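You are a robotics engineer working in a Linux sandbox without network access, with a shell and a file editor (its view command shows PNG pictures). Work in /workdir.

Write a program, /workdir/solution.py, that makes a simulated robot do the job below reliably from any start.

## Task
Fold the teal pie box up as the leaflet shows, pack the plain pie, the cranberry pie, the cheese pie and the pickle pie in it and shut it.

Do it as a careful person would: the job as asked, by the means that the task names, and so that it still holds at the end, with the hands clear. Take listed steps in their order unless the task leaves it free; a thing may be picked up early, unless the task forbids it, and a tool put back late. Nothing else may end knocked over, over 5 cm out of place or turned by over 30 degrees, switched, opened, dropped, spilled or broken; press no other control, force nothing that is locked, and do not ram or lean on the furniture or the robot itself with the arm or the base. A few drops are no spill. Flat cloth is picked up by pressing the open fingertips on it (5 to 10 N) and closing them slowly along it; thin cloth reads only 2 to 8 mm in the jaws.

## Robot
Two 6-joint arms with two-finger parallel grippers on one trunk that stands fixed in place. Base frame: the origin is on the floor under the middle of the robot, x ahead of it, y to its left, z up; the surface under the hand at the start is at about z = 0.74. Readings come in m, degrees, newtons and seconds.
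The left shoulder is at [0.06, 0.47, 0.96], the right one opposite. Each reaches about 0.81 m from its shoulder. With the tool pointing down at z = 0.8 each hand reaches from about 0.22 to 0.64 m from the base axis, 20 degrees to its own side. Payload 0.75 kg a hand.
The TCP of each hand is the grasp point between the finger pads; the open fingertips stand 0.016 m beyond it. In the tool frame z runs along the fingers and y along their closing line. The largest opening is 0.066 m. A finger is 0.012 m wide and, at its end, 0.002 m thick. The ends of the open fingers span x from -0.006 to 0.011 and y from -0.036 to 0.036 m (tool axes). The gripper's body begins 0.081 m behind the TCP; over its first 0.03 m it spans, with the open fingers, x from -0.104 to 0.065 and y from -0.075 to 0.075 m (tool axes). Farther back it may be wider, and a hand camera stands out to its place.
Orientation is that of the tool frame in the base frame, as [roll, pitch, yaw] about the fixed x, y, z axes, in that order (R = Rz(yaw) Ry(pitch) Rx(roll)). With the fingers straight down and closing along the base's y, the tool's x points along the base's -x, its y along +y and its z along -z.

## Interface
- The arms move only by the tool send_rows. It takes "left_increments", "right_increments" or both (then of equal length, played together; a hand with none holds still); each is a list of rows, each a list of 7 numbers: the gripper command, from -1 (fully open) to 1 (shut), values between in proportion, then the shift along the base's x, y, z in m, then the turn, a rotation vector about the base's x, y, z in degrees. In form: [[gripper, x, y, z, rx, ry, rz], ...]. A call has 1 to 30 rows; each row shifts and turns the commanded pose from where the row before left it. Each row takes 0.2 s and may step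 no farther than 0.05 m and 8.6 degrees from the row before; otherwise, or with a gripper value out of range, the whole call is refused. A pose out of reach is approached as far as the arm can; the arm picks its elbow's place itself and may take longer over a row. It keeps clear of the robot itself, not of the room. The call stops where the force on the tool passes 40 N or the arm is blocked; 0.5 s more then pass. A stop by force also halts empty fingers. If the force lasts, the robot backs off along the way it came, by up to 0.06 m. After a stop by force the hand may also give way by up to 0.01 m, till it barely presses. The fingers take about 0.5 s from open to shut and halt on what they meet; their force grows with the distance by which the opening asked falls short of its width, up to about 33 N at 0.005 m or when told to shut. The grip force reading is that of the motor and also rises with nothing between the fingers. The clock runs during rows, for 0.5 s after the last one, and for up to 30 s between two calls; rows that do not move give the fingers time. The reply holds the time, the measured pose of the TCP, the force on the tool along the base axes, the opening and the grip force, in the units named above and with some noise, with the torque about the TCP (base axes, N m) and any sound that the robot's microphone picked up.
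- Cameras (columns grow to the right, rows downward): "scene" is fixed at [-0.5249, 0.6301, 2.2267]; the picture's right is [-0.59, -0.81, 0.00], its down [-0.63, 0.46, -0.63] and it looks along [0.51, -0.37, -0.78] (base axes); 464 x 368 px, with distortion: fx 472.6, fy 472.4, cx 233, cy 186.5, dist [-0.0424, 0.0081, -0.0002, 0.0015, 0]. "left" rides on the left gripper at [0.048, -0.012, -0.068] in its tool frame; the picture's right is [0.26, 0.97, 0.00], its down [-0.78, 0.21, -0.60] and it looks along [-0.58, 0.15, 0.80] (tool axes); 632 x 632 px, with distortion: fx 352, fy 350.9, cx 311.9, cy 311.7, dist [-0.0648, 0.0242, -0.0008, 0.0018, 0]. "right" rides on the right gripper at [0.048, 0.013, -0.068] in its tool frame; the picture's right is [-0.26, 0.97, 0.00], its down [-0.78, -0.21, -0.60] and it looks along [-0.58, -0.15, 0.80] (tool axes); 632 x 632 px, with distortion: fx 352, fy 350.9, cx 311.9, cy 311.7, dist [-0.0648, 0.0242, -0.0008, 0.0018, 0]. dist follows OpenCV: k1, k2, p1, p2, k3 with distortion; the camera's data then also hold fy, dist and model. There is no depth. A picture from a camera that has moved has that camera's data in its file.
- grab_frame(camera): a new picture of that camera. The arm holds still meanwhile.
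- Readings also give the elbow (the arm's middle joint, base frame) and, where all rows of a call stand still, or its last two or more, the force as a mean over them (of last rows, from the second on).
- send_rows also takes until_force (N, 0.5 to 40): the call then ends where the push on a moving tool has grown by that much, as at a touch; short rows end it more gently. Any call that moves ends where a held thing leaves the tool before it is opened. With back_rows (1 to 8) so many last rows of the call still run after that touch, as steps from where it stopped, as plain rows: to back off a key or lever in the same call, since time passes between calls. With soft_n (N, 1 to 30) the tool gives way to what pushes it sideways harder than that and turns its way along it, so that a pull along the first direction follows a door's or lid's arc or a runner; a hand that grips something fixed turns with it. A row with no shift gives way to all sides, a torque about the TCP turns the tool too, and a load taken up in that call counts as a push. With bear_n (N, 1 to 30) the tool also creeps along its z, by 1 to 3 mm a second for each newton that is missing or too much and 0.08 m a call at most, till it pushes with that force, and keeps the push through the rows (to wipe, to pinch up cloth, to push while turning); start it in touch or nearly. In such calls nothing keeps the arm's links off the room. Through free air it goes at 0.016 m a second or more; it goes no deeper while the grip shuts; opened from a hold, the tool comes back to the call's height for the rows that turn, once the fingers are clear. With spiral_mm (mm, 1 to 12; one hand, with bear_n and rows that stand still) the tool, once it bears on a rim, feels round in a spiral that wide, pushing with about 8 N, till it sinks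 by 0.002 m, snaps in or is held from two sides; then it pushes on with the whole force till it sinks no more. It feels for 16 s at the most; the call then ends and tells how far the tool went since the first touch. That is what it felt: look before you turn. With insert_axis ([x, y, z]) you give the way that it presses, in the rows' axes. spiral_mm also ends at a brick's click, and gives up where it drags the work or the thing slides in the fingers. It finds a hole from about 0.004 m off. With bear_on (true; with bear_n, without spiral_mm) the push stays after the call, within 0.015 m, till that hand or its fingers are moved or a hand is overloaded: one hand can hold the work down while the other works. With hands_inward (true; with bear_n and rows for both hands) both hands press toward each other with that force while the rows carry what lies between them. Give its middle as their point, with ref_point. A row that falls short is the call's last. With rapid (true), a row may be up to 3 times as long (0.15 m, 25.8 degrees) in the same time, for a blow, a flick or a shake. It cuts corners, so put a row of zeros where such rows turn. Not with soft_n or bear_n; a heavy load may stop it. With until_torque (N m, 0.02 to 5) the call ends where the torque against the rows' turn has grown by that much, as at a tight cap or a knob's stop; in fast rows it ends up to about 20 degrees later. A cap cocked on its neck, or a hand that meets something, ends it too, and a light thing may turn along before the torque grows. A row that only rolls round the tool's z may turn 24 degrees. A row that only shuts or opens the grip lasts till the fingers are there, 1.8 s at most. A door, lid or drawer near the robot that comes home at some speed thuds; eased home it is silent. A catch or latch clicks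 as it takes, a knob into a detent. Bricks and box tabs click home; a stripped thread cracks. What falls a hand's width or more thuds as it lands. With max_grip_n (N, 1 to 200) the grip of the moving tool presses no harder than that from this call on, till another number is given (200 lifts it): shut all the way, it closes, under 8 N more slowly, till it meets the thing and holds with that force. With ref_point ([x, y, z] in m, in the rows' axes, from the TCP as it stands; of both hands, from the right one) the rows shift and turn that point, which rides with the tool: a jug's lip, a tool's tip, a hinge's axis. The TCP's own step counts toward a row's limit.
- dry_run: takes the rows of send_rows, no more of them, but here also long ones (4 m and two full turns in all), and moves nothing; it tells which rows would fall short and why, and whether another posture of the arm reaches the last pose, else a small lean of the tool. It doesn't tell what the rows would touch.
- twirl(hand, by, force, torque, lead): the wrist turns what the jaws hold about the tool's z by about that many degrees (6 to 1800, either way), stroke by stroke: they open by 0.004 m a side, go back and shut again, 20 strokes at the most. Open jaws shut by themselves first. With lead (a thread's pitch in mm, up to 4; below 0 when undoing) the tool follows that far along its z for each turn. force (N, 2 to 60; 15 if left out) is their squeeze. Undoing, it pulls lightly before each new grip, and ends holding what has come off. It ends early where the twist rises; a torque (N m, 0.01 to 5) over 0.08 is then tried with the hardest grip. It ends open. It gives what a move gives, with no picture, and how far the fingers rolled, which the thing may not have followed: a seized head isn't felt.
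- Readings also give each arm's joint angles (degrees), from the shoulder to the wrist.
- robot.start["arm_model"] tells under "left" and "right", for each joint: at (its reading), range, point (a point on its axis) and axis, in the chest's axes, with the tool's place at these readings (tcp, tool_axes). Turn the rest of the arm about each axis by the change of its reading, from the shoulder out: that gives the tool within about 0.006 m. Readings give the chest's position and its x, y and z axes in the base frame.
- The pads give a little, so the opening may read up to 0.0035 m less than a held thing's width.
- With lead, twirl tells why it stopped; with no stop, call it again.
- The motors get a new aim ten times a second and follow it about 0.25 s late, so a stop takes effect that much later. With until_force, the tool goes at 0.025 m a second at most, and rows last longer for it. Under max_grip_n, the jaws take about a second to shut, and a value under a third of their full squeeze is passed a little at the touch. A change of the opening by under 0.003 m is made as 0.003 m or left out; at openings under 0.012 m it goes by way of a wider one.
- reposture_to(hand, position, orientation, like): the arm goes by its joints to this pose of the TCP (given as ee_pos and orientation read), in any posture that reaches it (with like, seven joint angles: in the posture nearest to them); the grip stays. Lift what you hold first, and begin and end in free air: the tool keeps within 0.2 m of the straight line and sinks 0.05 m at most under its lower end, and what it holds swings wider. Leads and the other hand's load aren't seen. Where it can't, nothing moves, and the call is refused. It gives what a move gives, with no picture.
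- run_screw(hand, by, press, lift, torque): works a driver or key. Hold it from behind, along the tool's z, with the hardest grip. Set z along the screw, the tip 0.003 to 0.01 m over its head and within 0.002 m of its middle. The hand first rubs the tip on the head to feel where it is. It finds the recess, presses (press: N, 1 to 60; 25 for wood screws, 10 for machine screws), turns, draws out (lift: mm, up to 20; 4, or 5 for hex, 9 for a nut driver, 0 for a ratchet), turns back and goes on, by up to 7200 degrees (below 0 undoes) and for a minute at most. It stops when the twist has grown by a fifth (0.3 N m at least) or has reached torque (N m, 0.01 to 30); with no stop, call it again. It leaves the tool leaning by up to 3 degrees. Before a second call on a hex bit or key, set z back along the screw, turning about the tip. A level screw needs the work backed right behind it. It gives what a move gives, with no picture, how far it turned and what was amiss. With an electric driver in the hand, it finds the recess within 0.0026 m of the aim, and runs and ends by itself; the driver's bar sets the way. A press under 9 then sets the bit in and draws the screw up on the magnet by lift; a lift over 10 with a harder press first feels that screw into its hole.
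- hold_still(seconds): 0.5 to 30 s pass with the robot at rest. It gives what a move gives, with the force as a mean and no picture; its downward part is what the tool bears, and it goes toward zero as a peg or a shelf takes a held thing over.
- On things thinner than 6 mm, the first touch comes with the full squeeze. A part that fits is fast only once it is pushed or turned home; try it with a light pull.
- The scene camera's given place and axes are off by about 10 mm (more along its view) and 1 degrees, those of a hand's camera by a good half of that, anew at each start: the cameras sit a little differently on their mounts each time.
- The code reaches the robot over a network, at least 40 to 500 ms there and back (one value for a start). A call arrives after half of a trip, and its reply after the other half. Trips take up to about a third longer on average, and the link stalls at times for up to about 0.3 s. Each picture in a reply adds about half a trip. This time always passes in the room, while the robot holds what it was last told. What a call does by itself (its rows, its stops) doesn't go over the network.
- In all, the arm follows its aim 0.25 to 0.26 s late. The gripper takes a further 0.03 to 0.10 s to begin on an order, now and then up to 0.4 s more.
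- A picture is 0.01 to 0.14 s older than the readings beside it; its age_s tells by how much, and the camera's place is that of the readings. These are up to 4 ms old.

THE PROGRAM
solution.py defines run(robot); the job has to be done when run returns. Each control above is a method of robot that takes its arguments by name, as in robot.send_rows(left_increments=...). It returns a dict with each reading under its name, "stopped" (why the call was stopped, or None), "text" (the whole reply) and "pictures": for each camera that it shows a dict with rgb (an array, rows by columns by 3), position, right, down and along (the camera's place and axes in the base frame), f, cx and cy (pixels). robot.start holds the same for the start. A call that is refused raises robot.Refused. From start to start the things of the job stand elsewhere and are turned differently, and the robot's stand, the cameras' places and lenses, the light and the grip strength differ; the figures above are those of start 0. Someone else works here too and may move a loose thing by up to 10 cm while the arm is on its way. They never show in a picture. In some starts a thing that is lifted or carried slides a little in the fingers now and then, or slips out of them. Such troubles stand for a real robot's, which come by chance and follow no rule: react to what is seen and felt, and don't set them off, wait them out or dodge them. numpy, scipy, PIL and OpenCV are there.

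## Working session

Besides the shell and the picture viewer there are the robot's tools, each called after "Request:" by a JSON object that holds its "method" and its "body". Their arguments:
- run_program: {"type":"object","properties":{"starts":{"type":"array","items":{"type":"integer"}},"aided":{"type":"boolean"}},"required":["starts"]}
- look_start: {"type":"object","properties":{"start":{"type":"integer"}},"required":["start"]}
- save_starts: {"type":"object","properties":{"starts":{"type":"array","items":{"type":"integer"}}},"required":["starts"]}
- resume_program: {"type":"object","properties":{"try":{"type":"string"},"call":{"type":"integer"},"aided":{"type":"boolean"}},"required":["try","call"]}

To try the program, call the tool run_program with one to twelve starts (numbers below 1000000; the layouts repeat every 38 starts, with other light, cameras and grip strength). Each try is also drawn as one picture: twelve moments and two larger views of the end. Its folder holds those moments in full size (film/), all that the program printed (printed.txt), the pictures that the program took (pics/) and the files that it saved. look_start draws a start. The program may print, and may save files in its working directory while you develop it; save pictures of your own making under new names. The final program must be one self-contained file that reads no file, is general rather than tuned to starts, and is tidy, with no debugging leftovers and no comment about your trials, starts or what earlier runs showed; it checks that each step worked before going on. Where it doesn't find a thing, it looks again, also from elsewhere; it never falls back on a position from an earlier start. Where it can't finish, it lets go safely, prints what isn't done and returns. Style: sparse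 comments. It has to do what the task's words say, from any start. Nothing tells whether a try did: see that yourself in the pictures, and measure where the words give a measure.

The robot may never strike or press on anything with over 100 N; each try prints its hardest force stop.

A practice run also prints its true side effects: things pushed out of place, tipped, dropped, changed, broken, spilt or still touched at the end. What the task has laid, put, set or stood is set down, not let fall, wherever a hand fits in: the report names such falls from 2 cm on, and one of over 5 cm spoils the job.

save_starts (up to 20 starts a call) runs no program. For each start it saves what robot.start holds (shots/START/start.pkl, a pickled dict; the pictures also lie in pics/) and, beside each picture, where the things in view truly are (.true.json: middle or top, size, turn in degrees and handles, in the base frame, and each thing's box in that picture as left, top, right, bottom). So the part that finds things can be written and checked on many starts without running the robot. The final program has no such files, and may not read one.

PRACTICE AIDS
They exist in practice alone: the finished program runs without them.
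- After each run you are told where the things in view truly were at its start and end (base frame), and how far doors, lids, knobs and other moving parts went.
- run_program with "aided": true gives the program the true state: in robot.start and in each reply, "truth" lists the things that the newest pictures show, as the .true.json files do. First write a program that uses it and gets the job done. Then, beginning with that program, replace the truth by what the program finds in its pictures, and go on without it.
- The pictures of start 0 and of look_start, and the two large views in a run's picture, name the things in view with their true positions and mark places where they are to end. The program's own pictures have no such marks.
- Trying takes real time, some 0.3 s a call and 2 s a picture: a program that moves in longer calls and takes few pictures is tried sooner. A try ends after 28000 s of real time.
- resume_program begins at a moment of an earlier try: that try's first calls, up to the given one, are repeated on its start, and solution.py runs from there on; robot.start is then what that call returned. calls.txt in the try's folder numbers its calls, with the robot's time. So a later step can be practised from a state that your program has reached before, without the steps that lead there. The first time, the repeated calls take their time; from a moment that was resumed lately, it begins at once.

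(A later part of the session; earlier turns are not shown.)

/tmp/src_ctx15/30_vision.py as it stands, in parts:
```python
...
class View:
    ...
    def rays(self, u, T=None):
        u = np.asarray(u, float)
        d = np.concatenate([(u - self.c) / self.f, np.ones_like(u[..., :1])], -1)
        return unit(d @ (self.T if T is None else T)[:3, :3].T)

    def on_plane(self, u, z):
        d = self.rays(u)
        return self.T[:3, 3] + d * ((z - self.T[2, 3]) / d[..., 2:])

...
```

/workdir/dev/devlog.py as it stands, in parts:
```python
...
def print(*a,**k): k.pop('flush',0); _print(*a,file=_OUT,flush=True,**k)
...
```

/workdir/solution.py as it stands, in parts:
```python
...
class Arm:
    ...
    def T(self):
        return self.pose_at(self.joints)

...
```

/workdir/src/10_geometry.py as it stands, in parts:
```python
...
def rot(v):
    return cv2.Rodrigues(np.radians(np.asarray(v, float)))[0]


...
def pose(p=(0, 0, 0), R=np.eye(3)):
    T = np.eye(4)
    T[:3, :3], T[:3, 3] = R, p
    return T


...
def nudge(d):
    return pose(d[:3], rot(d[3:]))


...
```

```bash
cd /workdir && cat > /tmp/unused.py <<'EOF'
import ast,sys,re,collections
src=open('solution.py').read()
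t=ast.parse(src)
defs=set();uses=collections.Counter()
for n in ast.walk(t):
    if isinstance(n,(ast.FunctionDef,ast.ClassDef)): defs.add(n.name)
    if isinstance(n,ast.Name):
        if isinstance(n.ctx,ast.Load): uses[n.id]+=1
    if isinstance(n,ast.Attribute) and isinstance(n.ctx,ast.Load): uses[n.attr]+=1
for n in t.body:
    if isinstance(n,ast.Assign):
        for x in ast.walk(n):
            if isinstance(x,ast.Name) and isinstance(x.ctx,ast.Store): defs.add(x.id)
    if isinstance(n,(ast.Import,ast.ImportFrom)):
        for a in n.names: defs.add(a.asname or a.name)
print('unused defs',[d for d in sorted(defs) if not uses[d] and not d.startswith('__')])
attrs={n.attr for n in ast.walk(t) if isinstance(n,ast.Attribute) and isinstance(n.ctx,ast.Store)}
print('unused attrs',[a for a in attrs if not uses[a]])
for f in ast.walk(t):
    if isinstance(f,ast.FunctionDef):
        st={x.id for x in ast.walk(f) if isinstance(x,ast.Name) and isinstance(x.ctx,ast.Store)}|{a.arg for a in f.args.args+f.args.kwonlyargs}
        ld={x.id for x in ast.walk(f) if isinstance(x,ast.Name) and isinstance(x.ctx,ast.Load)}
        u=[s for s in st-ld if s not in('_','self')]
        if u: print(f.name,f.lineno,u)
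print(max(len(l) for l in src.splitlines()))
EOF
python3 /tmp/unused.py; grep -n "print(\|open(\|truth\|#" solution.py
```

```text
unused defs ['HEM_WIDTH', 'nudge', 'on_plane', 'run']
unused attrs []
stroke 2554 ['attempt']
stroke 2568 ['angles']
158
106:# ---------------------------------------------------------------- arm kinematics
160:# ---------------------------------------------------------------- the carton
169:# name: parent, a point on the crease, the axis that folds it up, outline in the flat blank
286:# ---------------------------------------------------------------- pictures
502:# ---------------------------------------------------------------- finding the fingers and the blank
615:# ---------------------------------------------------------------- finding the leaflet and the pies
618:# The teal drawings on the leaflet: across, up, half width, half height.
623:TOPPINGS = np.array([(0.3, -0.45, 0.2), (0.85, 0.0, -0.5), (0.12, -0.45, 0.25), (0.3, -0.22, -0.65)])  # log r/g, log b/g, log brightness
751:# ---------------------------------------------------------------- keeping clear
803:# frame, centre and radius of the balls that stand for the arm
870:# ---------------------------------------------------------------- the arms
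874:STIFFNESS = vec(1.05, 6.0, 4.5, 0.8, 1.4, 0.4)  # N m a degree
875:READ_GIVE, READ_SAG = vec(0.74, 0.21, 0.2, 0.8, 0.31, 3.9), vec(0, 0.11, 0.12, 0.47, 0.22, 0)  # degrees a N m of the readings
1149:# ---------------------------------------------------------------- getting about
1156:SIGHT = unit(vec(-0.3, 0, 0.95))  # the middle of what a hand's camera sees past its fingers, in the tool frame
1388:# ---------------------------------------------------------------- keeping an eye on the carton
1450:# ---------------------------------------------------------------- planning strokes
1452:# The tool's pose, its opening, the force it gives, the carton's shape and the way in which the pushed panel goes.
1454:Plan = namedtuple("Plan", "cost hand finger stops hold")  # stops(box) gives the stroke; hold is the other hand's pose on the box
1896:# ---------------------------------------------------------------- folding
1902:# A free edge by which a crease is folded: its panel, the way to the crease, places along it with the spots for the
1903:# holding hand, how far the creases in between give under the load, and the opening of the working hand.
2212:# ---------------------------------------------------------------- the lid
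2214:# For each panel that hangs on the lid: the way out from its crease, and points on the crease with the side to reach them from.
2289:# ---------------------------------------------------------------- the pies
2392:# ---------------------------------------------------------------- shutting the lid
2395:# The front hand's tilt, place and push; the rear hand's tilt and downward push.
2489:# ---------------------------------------------------------------- the job
2491:# Places (x, y, yaw) at which the arms get at the carton well.
2661:                    print(f"The {hand} hand is not clear: {error}")
2671:            print(f"Stopped: {error}. Not done: {', '.join(name for name, _ in steps[index:])}.")
2674:        print("The box is folded, packed and shut.")
```

```bash
cd /workdir && grep -n "HEM_WIDTH\|nudge\|on_plane" src/*.py dev/*.py | head -30; sed -n 2489,2676p solution.py
```

```text
src/10_geometry.py:87:def nudge(d):
src/30_vision.py:44:    def on_plane(self, u, z):
src/75_lid.py:6:HEM_WIDTH = 36.6
dev/an3.py:18:            T=pose(vec(400,0,740))@nudge(p[12:18])@pose(-vec(400,0,740))@forward(h,q)@nudge(p[6:12])@M0
# ---------------------------------------------------------------- the job

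# Places (x, y, yaw) at which the arms get at the carton well.
NEAR_SIDE, FAR_SIDE, MIDDLE = [(430, 70, 28), (440, 10, -28)], [(335, 60, 24), (335, 20, -24)], [(385, 45, -4)]
LID_RANGE = {"back": (0, 95), "lid": (0, 100)}


class Job(Closer):
    def recover(self, doubts):
        """Draws the hands back and finds the carton anew."""
        for attempt in range(4):
            try:
                for hand in sorted(HANDS, key=lambda h: h in self.holding, reverse=attempt % 2):
                    self.back_off(hand, 45)
                hand = min(HANDS, key=lambda h: np.linalg.norm(SHOULDER[h] - self.box.T[:3, 3]))
                self.park(self.other(hand))
                return self.inspect(hand, doubts, 2)
            except Astray as error:
                last = error
        raise Trouble(last)

    def work(self, what, done, doubts, stroke, tries=8, looks=1):
        """Makes strokes, looking at the result of each, until a step is seen to be done."""
        self.in_vain = []
        for attempt in range(tries + 1):
            before = self.box.angles
            if done(before):
                return
            if attempt == tries:
                raise Trouble(what)
            try:
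                hand = stroke(before, attempt)
                self.back_off(hand)
                self.inspect(hand, doubts, looks)
                self.wary = True
            except Astray:
                self.recover(doubts)
                self.wary = False
            gained = sum(abs(self.box.angles[crease] - before[crease]) for crease in doubts) > 5
            self.in_vain = [] if gained or self.last_way is None else self.in_vain + [self.last_way]

    def edge_height(self, edge):
        return self.box.point(edge.panel, *edge.places[0][0])[2] - TABLE - CARD / 2

    def fold_side(self, s):
        edge, spots = side_edge(s), FAR_SIDE if s * cos(self.box.yaw) > 0 else NEAR_SIDE

        def stroke(angles, attempt):
            angle = angles[edge.crease]
            if angle < 6:
                return self.nip(self.situate(lambda: self.plan_nip(edge, 36, min(16 + attempt / 2, 18)), spots, 1.6))
            peak = 147 if angle < 70 else np.clip(147 + 1.4 * (90 - angle), 150, 158)
            return self.hook(self.situate(lambda: self.plan_hook(edge, peak), spots, 2.2), 30)

        self.work(f"the {edge.crease} wall is not up", lambda a: a[edge.crease] > 84,
                  {edge.crease: (0, 108)} | {ear + SIGN[s]: (-60, 20) for ear in ("fear", "bear")}, stroke, 16)

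    def fold_ear(self, ear):
        def stroke(_, attempt):
            self.turn_round()
            return self.sweep(self.situate(lambda: self.plan_ear(ear, min(134 + 4 * attempt, 146)), MIDDLE, 1.45), 8)

        self.work(f"the {ear} ear is not in", lambda a: a[ear] > 68, {ear: (-60, 105)}, stroke)

    def fold_front(self):
        def stroke(angles, attempt):
            self.fixed = set()
            if angles["front"] < 35 and self.edge_height(front_edge()) < 8:
                return self.prop(self.situate(self.plan_prop, MIDDLE, 1.2))
            if angles["front"] < 35:
                return self.hook(self.situate(lambda: self.plan_hook(front_edge(), 90), MIDDLE, 1.2), 3)
            return self.roll(self.situate(self.plan_roll, MIDDLE, 1.0))

        self.work("the front wall is not locked", lambda a: self.fixed and a["front"] > 80,
                  {"front": (0, 99), "ridge": (0, 99), "inner": (0, 108)}, stroke, 14)

    def raise_lid(self):
        edge = lid_edge("lid", {"back": 11, "flap": 5})

        def stroke(angles, attempt):
            if self.edge_height(edge) < 24:
                return self.nip(self.situate(lambda: self.plan_nip(edge, min(30 + 3 * attempt, 39), 8), MIDDLE, 1.1))
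            return self.play_plan(self.situate(lambda: self.plan_raise(min(6 + attempt, 10)), MIDDLE, 1.3), -6, 30)

        self.work("the back wall is not up", lambda a: a["back"] > 33, LID_RANGE | {"flap": (-30, 45)}, stroke)

    def fold_hem(self, panel, enough, bend):
        def stroke(angles, attempt):
            if angles[panel] < 58 or panel == "flap":
                return self.play_plan(self.situate(lambda: self.plan_bend(panel, bend + 2 * min(attempt, 5)), MIDDLE, 1.4), -6, 3)
            return self.play_plan(self.situate(lambda: self.plan_clamp(panel, min(160 + 2 * attempt, 168)), MIDDLE, 1.6), -3, 10)

        self.work(f"the lid's {panel} is not folded in", lambda a: a[panel] > enough, LID_RANGE | {panel: (-15, 120)}, stroke)

    @property
    def packing_spots(self):
        return [(max(345, self.table_edge + 100), -10, 0)]

    def slots(self):
        shoulder = min(SHOULDER.values(), key=lambda p: np.linalg.norm(p - self.pies[PIES[-1]]))
        return sorted(SLOTS, key=lambda slot: -np.linalg.norm(self.box.at(*slot) - shoulder))

    def stow(self, kind):
        self.box = self.box.holding(apply(inv(self.box.T), self.pies.pop(kind)))

    def plan_packing(self):
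        """The dearest of the plans for the pies and for the lid after them; None if one of them has none."""
        box, pies, plans = self.box, dict(self.pies), [self.plan_shut()]
        for kind, slot in zip(PIES, self.slots()):
            if plans[-1]:
                plans.append(self.plan_carry(kind, slot))
                self.pies[kind] = self.box.at(*slot)
                self.stow(kind)
        self.box, self.pies = box, pies
        return plans[-1] and max(plans, key=lambda plan: plan.cost)

    def pack(self, kind, slot):
        def miss():
            return np.linalg.norm((self.pies[kind] - self.box.at(*slot))[:2])

        for _ in range(6):
            source = self.pies[kind]
            try:
                plan = self.situate(lambda: self.plan_carry(kind, slot), self.packing_spots, np.inf)
                self.carry(plan, kind, slot)
                self.pies[kind], share = fit_pie(self.look(plan.hand), self.pies[kind])
                if share > 0.3 and miss() < 12:
                    return self.stow(kind)
            except Astray:
                self.recover({})
            if not self.seek_pies(list(self.pies), [self.pies[kind], source, self.box.at(*slot), *PIE_SPOTS]):
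                break
            if miss() < 12:
                return self.stow(kind)
        raise Trouble(f"the {kind} pie is not packed")

    def pack_pies(self):
        for hand in HANDS:
            self.let_go(hand)
        try:
            self.seek_pies(PIES, [np.mean(list(self.pies.values()), 0), *self.pies.values()])
            self.situate(self.plan_packing, self.packing_spots, 3.6)
        except Astray:
            self.recover({})
        for kind, slot in zip(PIES, self.slots()):
            self.pack(kind, slot)

    def shut_lid(self):
        self.work("the lid is not shut", lambda a: a["back"] + a["lid"] > 177, {"back": (21, 96), "lid": (0, 99), "flap": (-9, 100)},
                  lambda *_: self.shut(self.situate(self.plan_shut, self.packing_spots, 1.5)), 3, 2)

    def steps(self):
        far = lambda: 1 if cos(self.box.yaw) > 0 else -1
        return [
            ("finding the things", self.survey),
            ("folding up the sides", lambda: [self.fold_side(s * far()) for s in (1, -1)]),
            ("folding in the front ears", lambda: [self.fold_ear("fear" + n) for n in SIGN.values()]),
            ("locking the front wall", self.fold_front),
            ("folding in the back ears", lambda: [self.fold_ear("bear" + n) for n in SIGN.values()]),
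            ("raising the back wall", self.raise_lid),
            ("folding the wings", lambda: [self.fold_hem("wing" + n, 89, 124) for n in SIGN.values()]),
            ("folding the flap", lambda: self.fold_hem("flap", 48, 106)),
            ("packing the pies", self.pack_pies),
            ("shutting the lid", self.shut_lid),
        ]

    def withdraw(self):
        for act in (self.back_off, self.park):
            for hand in sorted(HANDS, key=lambda h: h in self.holding):
                try:
                    act(hand)
                except Trouble as error:
                    print(f"The {hand} hand is not clear: {error}")


def run(robot):
    job = Job(robot)
    steps = job.steps()
    for index, (_, step) in enumerate(steps):
        try:
            step()
        except (Trouble, robot.Refused) as error:
            print(f"Stopped: {error}. Not done: {', '.join(name for name, _ in steps[index:])}.")
            break
    else:
        print("The box is folded, packed and shut.")
    if job.box is not None:
        job.withdraw()
```

```bash
cd /workdir && sed -n 400,750p solution.py
```

```text
    for reach in reaches:
        now, cameras = state()
        by_name = now.frames()
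        frames = np.array(list(by_name.values()))
        axes = np.array([by_name[c][:3, :3] @ PANELS[c][2] for c in CREASES])
        pivots = np.array([apply(by_name[c], vec(*PANELS[c][1], 0)) for c in CREASES])
        rows = []
        for i, (view, T) in enumerate(zip(views, cameras)):
            P, u, n, owner, free = visible_edges(view, T, frames, wanted)
            offset, weight = find_edges(view, u, n, free, reach)
            p = apply(inv(T), P)
            g = n * view.f / p[:, 2:]
            g = np.c_[g, -(g * p[:, :2]).sum(1) / p[:, 2]] @ T[:3, :3].T
            J = np.zeros((len(P), len(x)))
            J[:, :2], J[:, 2] = g[:, :2], np.radians(np.cross(P - now.T[:3, 3], g)[:, 2])
            J[:, 3:m] = np.radians((np.cross(axes, P[:, None] - pivots) * g[:, None]).sum(-1)) * MOVED_BY[owner]
            J[:, m + 6 * i:m + 6 * i + 6] = -np.c_[g, np.radians(np.cross(P - T[:3, 3], g))]
            rows.append((J, offset, weight, owner, free))
        J, offset, weight, owner, free = (np.concatenate(a) for a in zip(*rows))
        dx, scale = np.zeros(len(x)), 0.25 * reach + 0.3
        for width in (3 * scale, 1.5 * scale, scale, scale):
            w = weight / (1 + ((offset - J @ dx) / width) ** 2) ** 2 / (2.5 * scale) ** 2
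            H = J.T @ (J * w[:, None]) + np.diag(sd ** -2.0)
            dx = np.linalg.solve(H, J.T @ (w * offset) - x / sd ** 2)
        x += dx
    good = (weight > 0) & (np.abs(offset - J @ dx) < 1.5)
    cov = np.linalg.inv(H)
    now, cameras = state()
    return now, cameras, {
        "hits": int(good.sum()), "found": int((weight > 0).sum()), "sought": len(weight), "cov": cov,
        "share": good[free].sum() / max(free.sum(), 1), "free": int(free.sum()),
        "crease_hits": dict(zip(CREASES, MOVED_BY[owner[good]].sum(0))),
        "angle_sd": dict(zip(CREASES, np.sqrt(np.diag(cov))[3:m])),
    }


def cover_score(view, T, frames):
    """The teal less the bare table that the panels would cover in a picture, in hundreds of pixels."""
    mask = np.zeros(view.card[::4, ::4].shape, np.uint8)
    for F, outline in zip(frames, OUTLINES):
        P = outline @ F[:3, :2].T + F[:3, 3]
        if ((P - T[:3, 3]) @ T[:3, 2]).min() > 10:
            cv2.fillPoly(mask, [np.round(view.project(P, T) * 4).astype(np.int32)], 1, shift=4)
    return view.card[::4, ::4][mask > view.hidden[::4, ::4]].sum() * 0.16


def likeness(views, cameras, carton, crease):
    """How well the panels that a crease carries match the pictures."""
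    frames, score = np.array(list(carton.frames().values())), 0.0
    for view, T in zip(views, cameras):
        _, u, n, _, free = visible_edges(view, T, frames, MOVED_BY[EDGE_OWNER, CREASES.index(crease)])
        offset, weight = find_edges(view, u, n, free, 5)
        score += (weight * (1 - (offset / 7) ** 2)).sum() - 0.35 * free.sum() + 0.5 * cover_score(view, T, frames)
    return score


def guesses(now, crease, doubts, thorough):
    """Angles to try for a crease; where it carries a parallel one that is in doubt too, pairs of angles."""
    (low, high), found = doubts[crease], []
    for child in doubts:
        if PANELS[child][0] == crease and PANELS[child][2] @ PANELS[crease][2] > 0.9:
            pairs = lattice(np.arange(low, high + 1, 9.0), np.arange(0, 200, 4.0)) if thorough and crease != "ridge" else \
                vec(now[crease], now[crease] + now[child]) + np.arange(-30, 31, 4.0)[:, None] * [1, 0]
            found += [{crease: a, child: both - a} for a, both in pairs
                      if low <= a <= high and doubts[child][0] <= both - a <= doubts[child][1]]
    return found + [{crease: a} for a in [now[crease], *np.arange(low, high + 1, 3.0)]]


def measure(views, carton, doubts, wanted=True):
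    """Places the carton by the wanted edges, seeks the angle of each doubtful crease within its range and fits the whole."""
    slack = {name: 4.0 if abs(angle) > 1 or name in doubts else 0.3 for name, angle in carton.angles.items()}
    fitted, cameras, _ = fit_carton(views, carton, (1.5, 0.4), (8.0, 4.0), slack | dict.fromkeys(doubts, 12.0), WIDE_SEARCH, wanted)
    fitted = fitted.bent({name: carton.angles[name] for name in doubts})
    for thorough in (True, False):
        for crease in doubts:
            fitted = max(map(fitted.bent, guesses(fitted.angles, crease, doubts, thorough)),
                         key=lambda shape: likeness(views, cameras, shape, crease))
        fitted, cameras, info = fit_carton(views, fitted, (1.5, 0.4), (4.0, 2.0), slack, (10, 8, 6, 4, 3, 3))
    return fitted, info


def search_carton(views, carton):
    """The place within some 12 cm at which the carton's shape covers the most teal."""
    for step, turn, count in ((24.0, 12.0, 5), (7.0, 3.0, 2)):
        ks = np.arange(-count, count + 1)
        frames = np.array(list(carton.frames().values()))
        moves = [pose((x, y, 0)) @ about(carton.T[:3, 3], Z * yaw) for x, y, yaw in lattice(ks * step, ks * step, np.arange(-3, 4) * turn)]
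        carton = carton.moved(max(moves, key=lambda M: sum(cover_score(v, v.T, M @ frames) for v in views)) @ carton.T)
    return carton


def make_out(views, carton, doubts):
    """The carton as the pictures show it, with the details of the fit. A poor fit is begun again in other ways."""
    best = measure(views, carton, doubts)
    sure = ~MOVED_BY[:, [CREASES.index(crease) for crease in doubts]].any(1)[EDGE_OWNER]
    for start in (lambda: carton, lambda: search_carton(views, carton), lambda: search_carton(views, best[0])):
        if best[1]["share"] < 0.78:
            best = max(best, measure(views, start(), doubts, sure), key=lambda fit: fit[1]["hits"] * fit[1]["share"])
    return best


# ---------------------------------------------------------------- finding the fingers and the blank

TIP_X, TIP_Z, TIP_WIDTH, TIP_THICK, MAX_OPEN = 3.1, 16.0, 9.6, 2.6, 66.0
NOMINAL_MOUNT = {"left": pose((47.3, -12.7, -67.6), rot((-31.15, -23.98, 72.44))),
                 "right": pose((47.3, 12.6, -67.2), rot((-25.66, -33.37, 100.8)))}
MOUNT_SD = vec(4.0, 4.0, 5.5, 0.4, 0.4, 0.4)


def _finger_lines():
    a, b = TIP_X - TIP_WIDTH / 2, TIP_X + TIP_WIDTH / 2
    lines = ((vec(b, 35.35, TIP_Z), vec(0.206, 0.425, -1), np.arange(2, 36, 2.0)),
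             (vec(a, 32.73, TIP_Z), vec(-0.362, 0.101, -1), np.arange(2, 50, 2.0)),
             (vec(a, 32.73, TIP_Z), X, np.arange(1.5, 8.6, 0.5)))
    both = [((p + d * k) * [1, s, 1], d * [1, s, 1]) for s in (-1, 1) for p, d, ks in lines for k in ks]
    return np.array([p for p, _ in both]), np.array([d for _, d in both])


FINGER_POINTS, FINGER_WAYS = _finger_lines()


def mounted(hand, d):
    return pose(NOMINAL_MOUNT[hand][:3, 3] + d[:3], rot(d[3:]) @ NOMINAL_MOUNT[hand][:3, :3])


def fit_mount(hand, views):
    """The camera's offset on its hand from the outline of the open fingers, with its information matrix."""
    P = FINGER_POINTS
    core = np.c_[P[:, 0] * 0 + TIP_X, np.sign(P[:, 1]) * (34 + (18 - P[:, 2]) * 0.25), P[:, 2] - 2]
    darkest = np.max([v.grey for v in views], 0)
    view = views[0]

    def outline(d):
        T = mounted(hand, d)
        u = view.project(P, T)
        n = unit(view.project(P + 0.1 * FINGER_WAYS, T) - u)[:, ::-1] * [1, -1]
        return u, n * np.sign(((u - view.project(core, T)) * n).sum(1))[:, None]

    shade, n = np.log(cv2.GaussianBlur(darkest, (0, 0), 2.5) + 10), outline(np.zeros(6))[1]
    steps = np.arange(-16, 16.1, 1.0)
    shifts = np.stack(np.meshgrid(steps, steps, steps[::2]), -1).reshape(-1, 3)
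    u = view.project(P[::3] - shifts[:, None], NOMINAL_MOUNT[hand])
    contrast = np.minimum(sample(shade, u + 3 * n[::3]) - sample(shade, u - 3 * n[::3]), 0.8).mean(1)
    d = np.r_[shifts[contrast.argmax()], 0, 0, 0]
    for reach in (8, 5, 3, 3):
        u, n = outline(d)
        k = np.arange(-reach - 4, reach + 4.01, 0.5)
        g = sample(darkest, u[:, None] + n[:, None] * k[None, :, None])
        rise = (g[:, 9:-7] - g[:, 7:-9]) * (g[:, :-16] < 0.6 * g[:, 16:])
        peak = rise * (rise > 0.6 * rise.max(1, keepdims=True))
        offset = (peak * k[8:-8]).sum(1) / (peak.sum(1) + 1e-6)
        found = (rise.max(1) > 8) & view.inside(u, 10)
        J = np.stack([((outline(d + 0.01 * e)[0] - u) * n).sum(1) / 0.01 for e in np.eye(6)], 1)
        step, scale = np.zeros(6), 0.15 * reach
        for _ in range(4):
            w = found / (1 + ((offset - J @ step) / scale) ** 2) / (3 * scale) ** 2
            H = J.T @ (J * w[:, None]) + np.diag(MOUNT_SD ** -2.0)
            step = np.linalg.solve(H, J.T @ (w * offset) - d / MOUNT_SD ** 2)
        d = d + step
    if (found & (np.abs(offset - J @ step) < 0.7)).mean() < 0.6:
        return np.zeros(6), np.diag(MOUNT_SD ** -2.0)
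    return d, np.linalg.inv(np.linalg.inv(H) + np.diag(vec(0.2, 0.2, 0.4, 0.05, 0.05, 0.05) ** 2))


CELL = 5.0
GRID = np.stack(np.meshgrid(np.arange(-50, 850, CELL), np.arange(-500, 750, CELL), [TABLE + CARD], indexing="ij"), -1)[:, :, 0]


def table_map(view):
    """The table seen from above: 1 where it is teal, -1 where it is bare, 0 where the picture does not tell."""
    u = view.project(GRID)
    seen = view.inside(u) & ((GRID - view.T[:3, 3]) @ view.T[:3, 2] > 30)
    return seen * sample(view.card, u)


def near_edge(view):
    """The least x at which a picture shows the table."""
    seen = (table_map(view)[:, 50:170] != 0).mean(1)
    near = GRID[:, 0, 0] < 380
    return GRID[near & (seen < 0.4 * seen.max()), 0, 0].max(initial=0) + 2 * CELL


def blank_guess(evidence, yaws):
    """The flat blank where it best matches a table map."""
    half, found = 76, []
    for yaw in yaws:
        shape = np.zeros((2 * half + 1,) * 2, np.uint8)
        for outline in OUTLINES:
            corners = (outline - [0, 80]) @ rot(Z * yaw)[:2, :2].T / CELL + half
            cv2.fillPoly(shape, [np.round(corners[:, ::-1] * 8).astype(np.int32)], 1, shift=3)
        kernel = 2.0 * shape - cv2.dilate(shape, np.ones((9, 9), np.uint8))
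        score = cv2.filter2D(evidence, -1, kernel.astype(np.float32), borderType=cv2.BORDER_CONSTANT)
        i = np.unravel_index(score.argmax(), score.shape)
        found.append((score[i], *(GRID[i] - rot(Z * yaw) @ vec(0, 80, 0))[:2], yaw))
    return Carton(*max(found)[1:])


WIDE_SEARCH = (44, 34, 24, 16, 10, 6, 4, 3, 3)


def sight_blank(view, yaw):
    """The camera's pose relative to the flat blank, with its covariance; None if the blank is not made out."""
    view, T, best = copy.copy(view), view.T, {"share": 0}
    for tilt in sorted(lattice(*[(0, -7.0, 7.0)] * 2, (0, -20.0, 20.0)), key=lambda d: np.linalg.norm(d / [7, 7, 25])):
        view.T = pose(T[:3, 3] + Z * tilt[2], rot(tilt * [1, 1, 0]) @ T[:3, :3])
        guess = blank_guess(table_map(view), yaw + np.arange(-16, 17, 4.0))
        carton, (camera,), info = fit_carton([view], guess, (15.0, 5.0), (0.01, 0.01), reaches=WIDE_SEARCH)
        if info["hits"] > 70 and info["share"] > best["share"]:
            best = info | {"relative": inv(carton.T) @ camera}
        if best["share"] > 0.85:
            break
    return (best["relative"], best["cov"][-6:, -6:]) if best["share"] > 0.7 else None


# ---------------------------------------------------------------- finding the leaflet and the pies

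LEAFLET_LEAN = 29.5
# The teal drawings on the leaflet: across, up, half width, half height.
DRAWINGS = np.array([(154, 224, 43, 18), (54, 234, 40, 16), (-46, 234, 40, 16), (-149, 234, 43, 16), (153, 148, 41, 19), (54, 147, 42, 16),
                     (-43, 143, 25, 26), (-141, 142, 25, 30), (154, 58, 42, 27), (28, 58, 53, 34), (-123, 54, 40, 38)], float)
PIE_RADIUS, PIE_HEIGHT, PIE_TOP = 25.5, 32.0, TABLE + 35
PIES = ("plain", "cranberry", "cheese", "pickle")
TOPPINGS = np.array([(0.3, -0.45, 0.2), (0.85, 0.0, -0.5), (0.12, -0.45, 0.25), (0.3, -0.22, -0.65)])  # log r/g, log b/g, log brightness


def ring(count):
    angles = np.arange(count) * 360 / count
    return np.stack([cos(angles), sin(angles), 0 * angles], 1)


def shown(view, P):
    """Pixels of points, and whether the picture shows them."""
    u = view.project(P)
    seen = view.inside(u) & ((P - view.T[:3, 3]) @ view.T[:3, 2] > 30)
    return u, seen & (pick(view.hidden, u) == 0)


def pick(image, u):
    return image[np.clip(u[..., 1] + 0.5, 0, image.shape[0] - 1).astype(int), np.clip(u[..., 0] + 0.5, 0, image.shape[1] - 1).astype(int)]


def spread(places, points):
    """The points of a thing on the table for each of its places (x, y, yaw)."""
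    c, s = cos(places[:, 2:]), sin(places[:, 2:])
    x, y, z = points.T
    return np.stack([places[:, :1] + c * x - s * y, places[:, 1:2] + s * x + c * y, TABLE + z + 0 * c], -1)


def find_leaflet(views):
    """The pose of the middle of the leaflet's foot; None if it is not made out."""
    flat = np.array([np.c_[np.zeros(8), d[:2] + k * ring(8)[:, :2] * d[2:]] for d in DRAWINGS for k in (0.55, 1.3)])
    points = flat.reshape(-1, 3) @ rot(Y * LEAFLET_LEAN).T

    def scores(places):
        total = 0
        for view in views:
            u, seen = shown(view, spread(places, points))
            ink = (pick(view.teal, u) / 0.18).clip(0, 1)
            ink, paper = (np.where(seen, a, 0).reshape(len(places), -1, 2, 8).mean(-1) for a in (ink, (1 - ink) * (pick(view.grey, u) > 70)))
            total = total + (ink[..., 0] * paper[..., 1]).sum(1)
        return total

    places = lattice(np.arange(430, 850, 14.0), np.arange(-200, 480, 14.0), np.arange(-28, 29, 7.0))
    best = places[np.concatenate([scores(part) for part in np.array_split(places, 12)]).argmax()]
    for step in (4, 1.5):
        places = best + lattice(*[np.arange(-3, 4)] * 3) * [step, step, step / 3]
        best, score = places[scores(places).argmax()], scores(places).max()
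    return pose((*best[:2], TABLE), rot(Z * best[2])) if score > 3.5 else None


def leaflet_blocks(T):
    return [block(T @ pose(R=rot(Y * LEAFLET_LEAN)), (-3, -214, 0), (60, 214, 312)), block(T, (60, -214, 0), (200, 214, 100))]


def tray_block(tops, height):
    """The tray under the pies, which stand on it in a square."""
    middle = vec(*tops.mean(0)[:2], TABLE)
    corners = (tops - middle)[:, :2] @ [1, 1j]
    if np.ptp(np.abs(corners)) > 12:
        return block(pose(middle), (-140, -140, -100), (140, 140, height))
    return block(pose(middle, rot(Z * (np.angle((corners ** 4).sum(), deg=True) / 4 + 45))), (-97, -97, -100), (97, 97, height))


def warmth(view):
    return (view.colour[..., 0] - view.colour[..., 2]) / (view.grey + 15)


PIE_RIMS = np.vstack([ring(40) * (PIE_RADIUS - 1.2), ring(40) * (PIE_RADIUS - 3) - Z * (PIE_HEIGHT - 3)])


def pie_outline(view, p):
    """Points on the edge of a pie as the camera sees it, with their pixels and outward normals."""
    P = p + PIE_RIMS
    u = view.project(P)
    order = cv2.convexHull(u.astype(np.float32), returnPoints=False).ravel()
    P, u = P[order], u[order]
    n = unit(np.roll(u, -1, 0) - np.roll(u, 1, 0))[:, ::-1] * [1, -1]
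    return P, u, n * np.sign(((u - u.mean(0)) * n).sum(1))[:, None]


def fit_pie(view, p, level_sd=0.1):
    """The middle of a pie's top from its outline, and the share of the outline that was found."""
    warm, level = cv2.GaussianBlur(warmth(view), (0, 0), 1).clip(0, 0.5), p[2]
    prior = np.diag([0.1, 0.1, 30 / level_sd ** 2])
    for reach in (9, 5, 3):
        P, u, n = pie_outline(view, p)
        J = np.stack([((view.project(P + e) - u) * n).sum(1) for e in (X, Y, Z)], 1)
        scale = np.linalg.norm(J[:, :2], axis=1).mean()
        k = np.linspace(-reach, reach, 31) * scale
        S = u[:, None] + n[:, None] * k[:, None]
        drop = sample(warm, S - n[:, None] * 2) - sample(warm, S + n[:, None] * 2)
        drop *= view.inside(S, 6) & (pick(view.hidden, S) == 0)
        offset, found, step = k[drop.argmax(1)], drop.max(1) > 0.12, np.zeros(3)
        for _ in range(4):
            w = found / (1 + ((offset - J @ step) / (0.4 * reach * scale)) ** 2)
            step = np.linalg.solve(J.T @ (J * w[:, None]) + prior, J.T @ (w * offset) - prior @ Z * (p[2] - level))
        p = p + step
    return p, (found & (np.abs(offset - J @ step) < 2.2 * scale)).mean()


def topping(view, p):
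    """How unlike each of the four kinds a pie's top is."""
    top, rim = (sample3(view.colour, view.project(p - Z * 2 + np.vstack([ring(24) * r for r in radii]))) for radii in ((4, 8, 12), (21.5,)))
    r, g, b = top.mean(0) + 3
    return np.linalg.norm(vec(np.log(r / g), np.log(b / g), np.log(top.mean() / np.median(rim.mean(1)))) - TOPPINGS, axis=1) ** 2


def sample3(image, u):
    return np.stack([sample(image[..., i], u) for i in range(3)], -1)


def find_pies(view, around, reach=230.0, level=PIE_TOP):
    """The pies that a picture shows near a point, each as the middle of its top and its unlikeness to each kind."""
    axis = np.arange(-reach, reach + 1, 3.0)
    grid = lattice(around[0] + axis, around[1] + axis, [level]).reshape(len(axis), -1, 3)
    u, seen = shown(view, grid)
    warm = np.where(seen, (pick(warmth(view), u) > 0.3) - 0.5, 0).astype(np.float32)
    r = np.hypot(*np.meshgrid(*[np.arange(-14, 15) * 3.0] * 2))
    rim, outside = (r > 10) & (r < 24), (r > 29) & (r < 40)
    score = cv2.filter2D(warm, -1, (rim / rim.sum() - 0.6 * outside / outside.sum()).astype(np.float32))
    pies = []
    while score.max() > 0.42 and len(pies) < 6:
        guess = grid[np.unravel_index(score.argmax(), score.shape)]
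        score[np.linalg.norm(grid - guess, axis=-1) < 42] = 0
        p, share = fit_pie(view, guess)
        if share > 0.4:
            pies.append((p, topping(view, p)))
    return pies
```

```bash
cd /workdir && cp -r src /tmp/src_ctx16 && python3 - <<'EOF'
import re
def sub(path, old):
    s=open(path).read(); assert old in s,(path,old); open(path,'w').write(s.replace(old,''))
sub('src/10_geometry.py','''def nudge(d):
    return pose(d[:3], rot(d[3:]))


''')
sub('src/30_vision.py','''    def on_plane(self, u, z):
        d = self.rays(u)
        return self.T[:3, 3] + d * ((z - self.T[2, 3]) / d[..., 2:])

''')
sub('src/75_lid.py','HEM_WIDTH = 36.6\n')
EOF
head -14 src/75_lid.py; python3 dev/build.py && python3 /tmp/unused.py && python3 -c "import solution" && cp solution.py /tmp/solution_clean_083.py; for s in 304 307 310 313 316 319 322 325 328 331 334 337; do echo -n "$s:$((s%38)) "; done
```

```text
# ---------------------------------------------------------------- the lid

# For each panel that hangs on the lid: the way out from its crease, and points on the crease with the side to reach them from.
HEMS = {"wing" + SIGN[s]: (s * X, [(vec(s * 82.1, y, 0), s) for y in (279, 270)]) for s in SIGN} | {
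    "flap": (Y, [(vec(x, 309.6, 0), side) for x in (0, -35, 35) for side in (1, -1)])}


def raise_stops(box, u, lean, flip, bend, pull):
    """The fingers take the lid by its flap and pull on it as they swing it up, which brings the back wall along."""
    grasp = grasp_at(vec(u, 322, 0), rot(Z * lean) @ -Y, flip)

    def stop(back, lid, opening=0, force=0.0):
        shape = box.bent({"back": back, "lid": lid, "flap": np.interp(back + lid, [80, 118], [0, -bend])})
        return Stop(shape.frames()["flap"] @ grasp, opening, shape.frames()["lid"][:3, :3] @ vec(0, force, 0.12 * force), shape)
unused defs ['run']
unused attrs []
stroke 2545 ['attempt']
stroke 2559 ['angles']
158
304:0 307:3 310:6 313:9 316:12 319:15 322:18 325:21 328:24 331:27 334:30 337:33 
```

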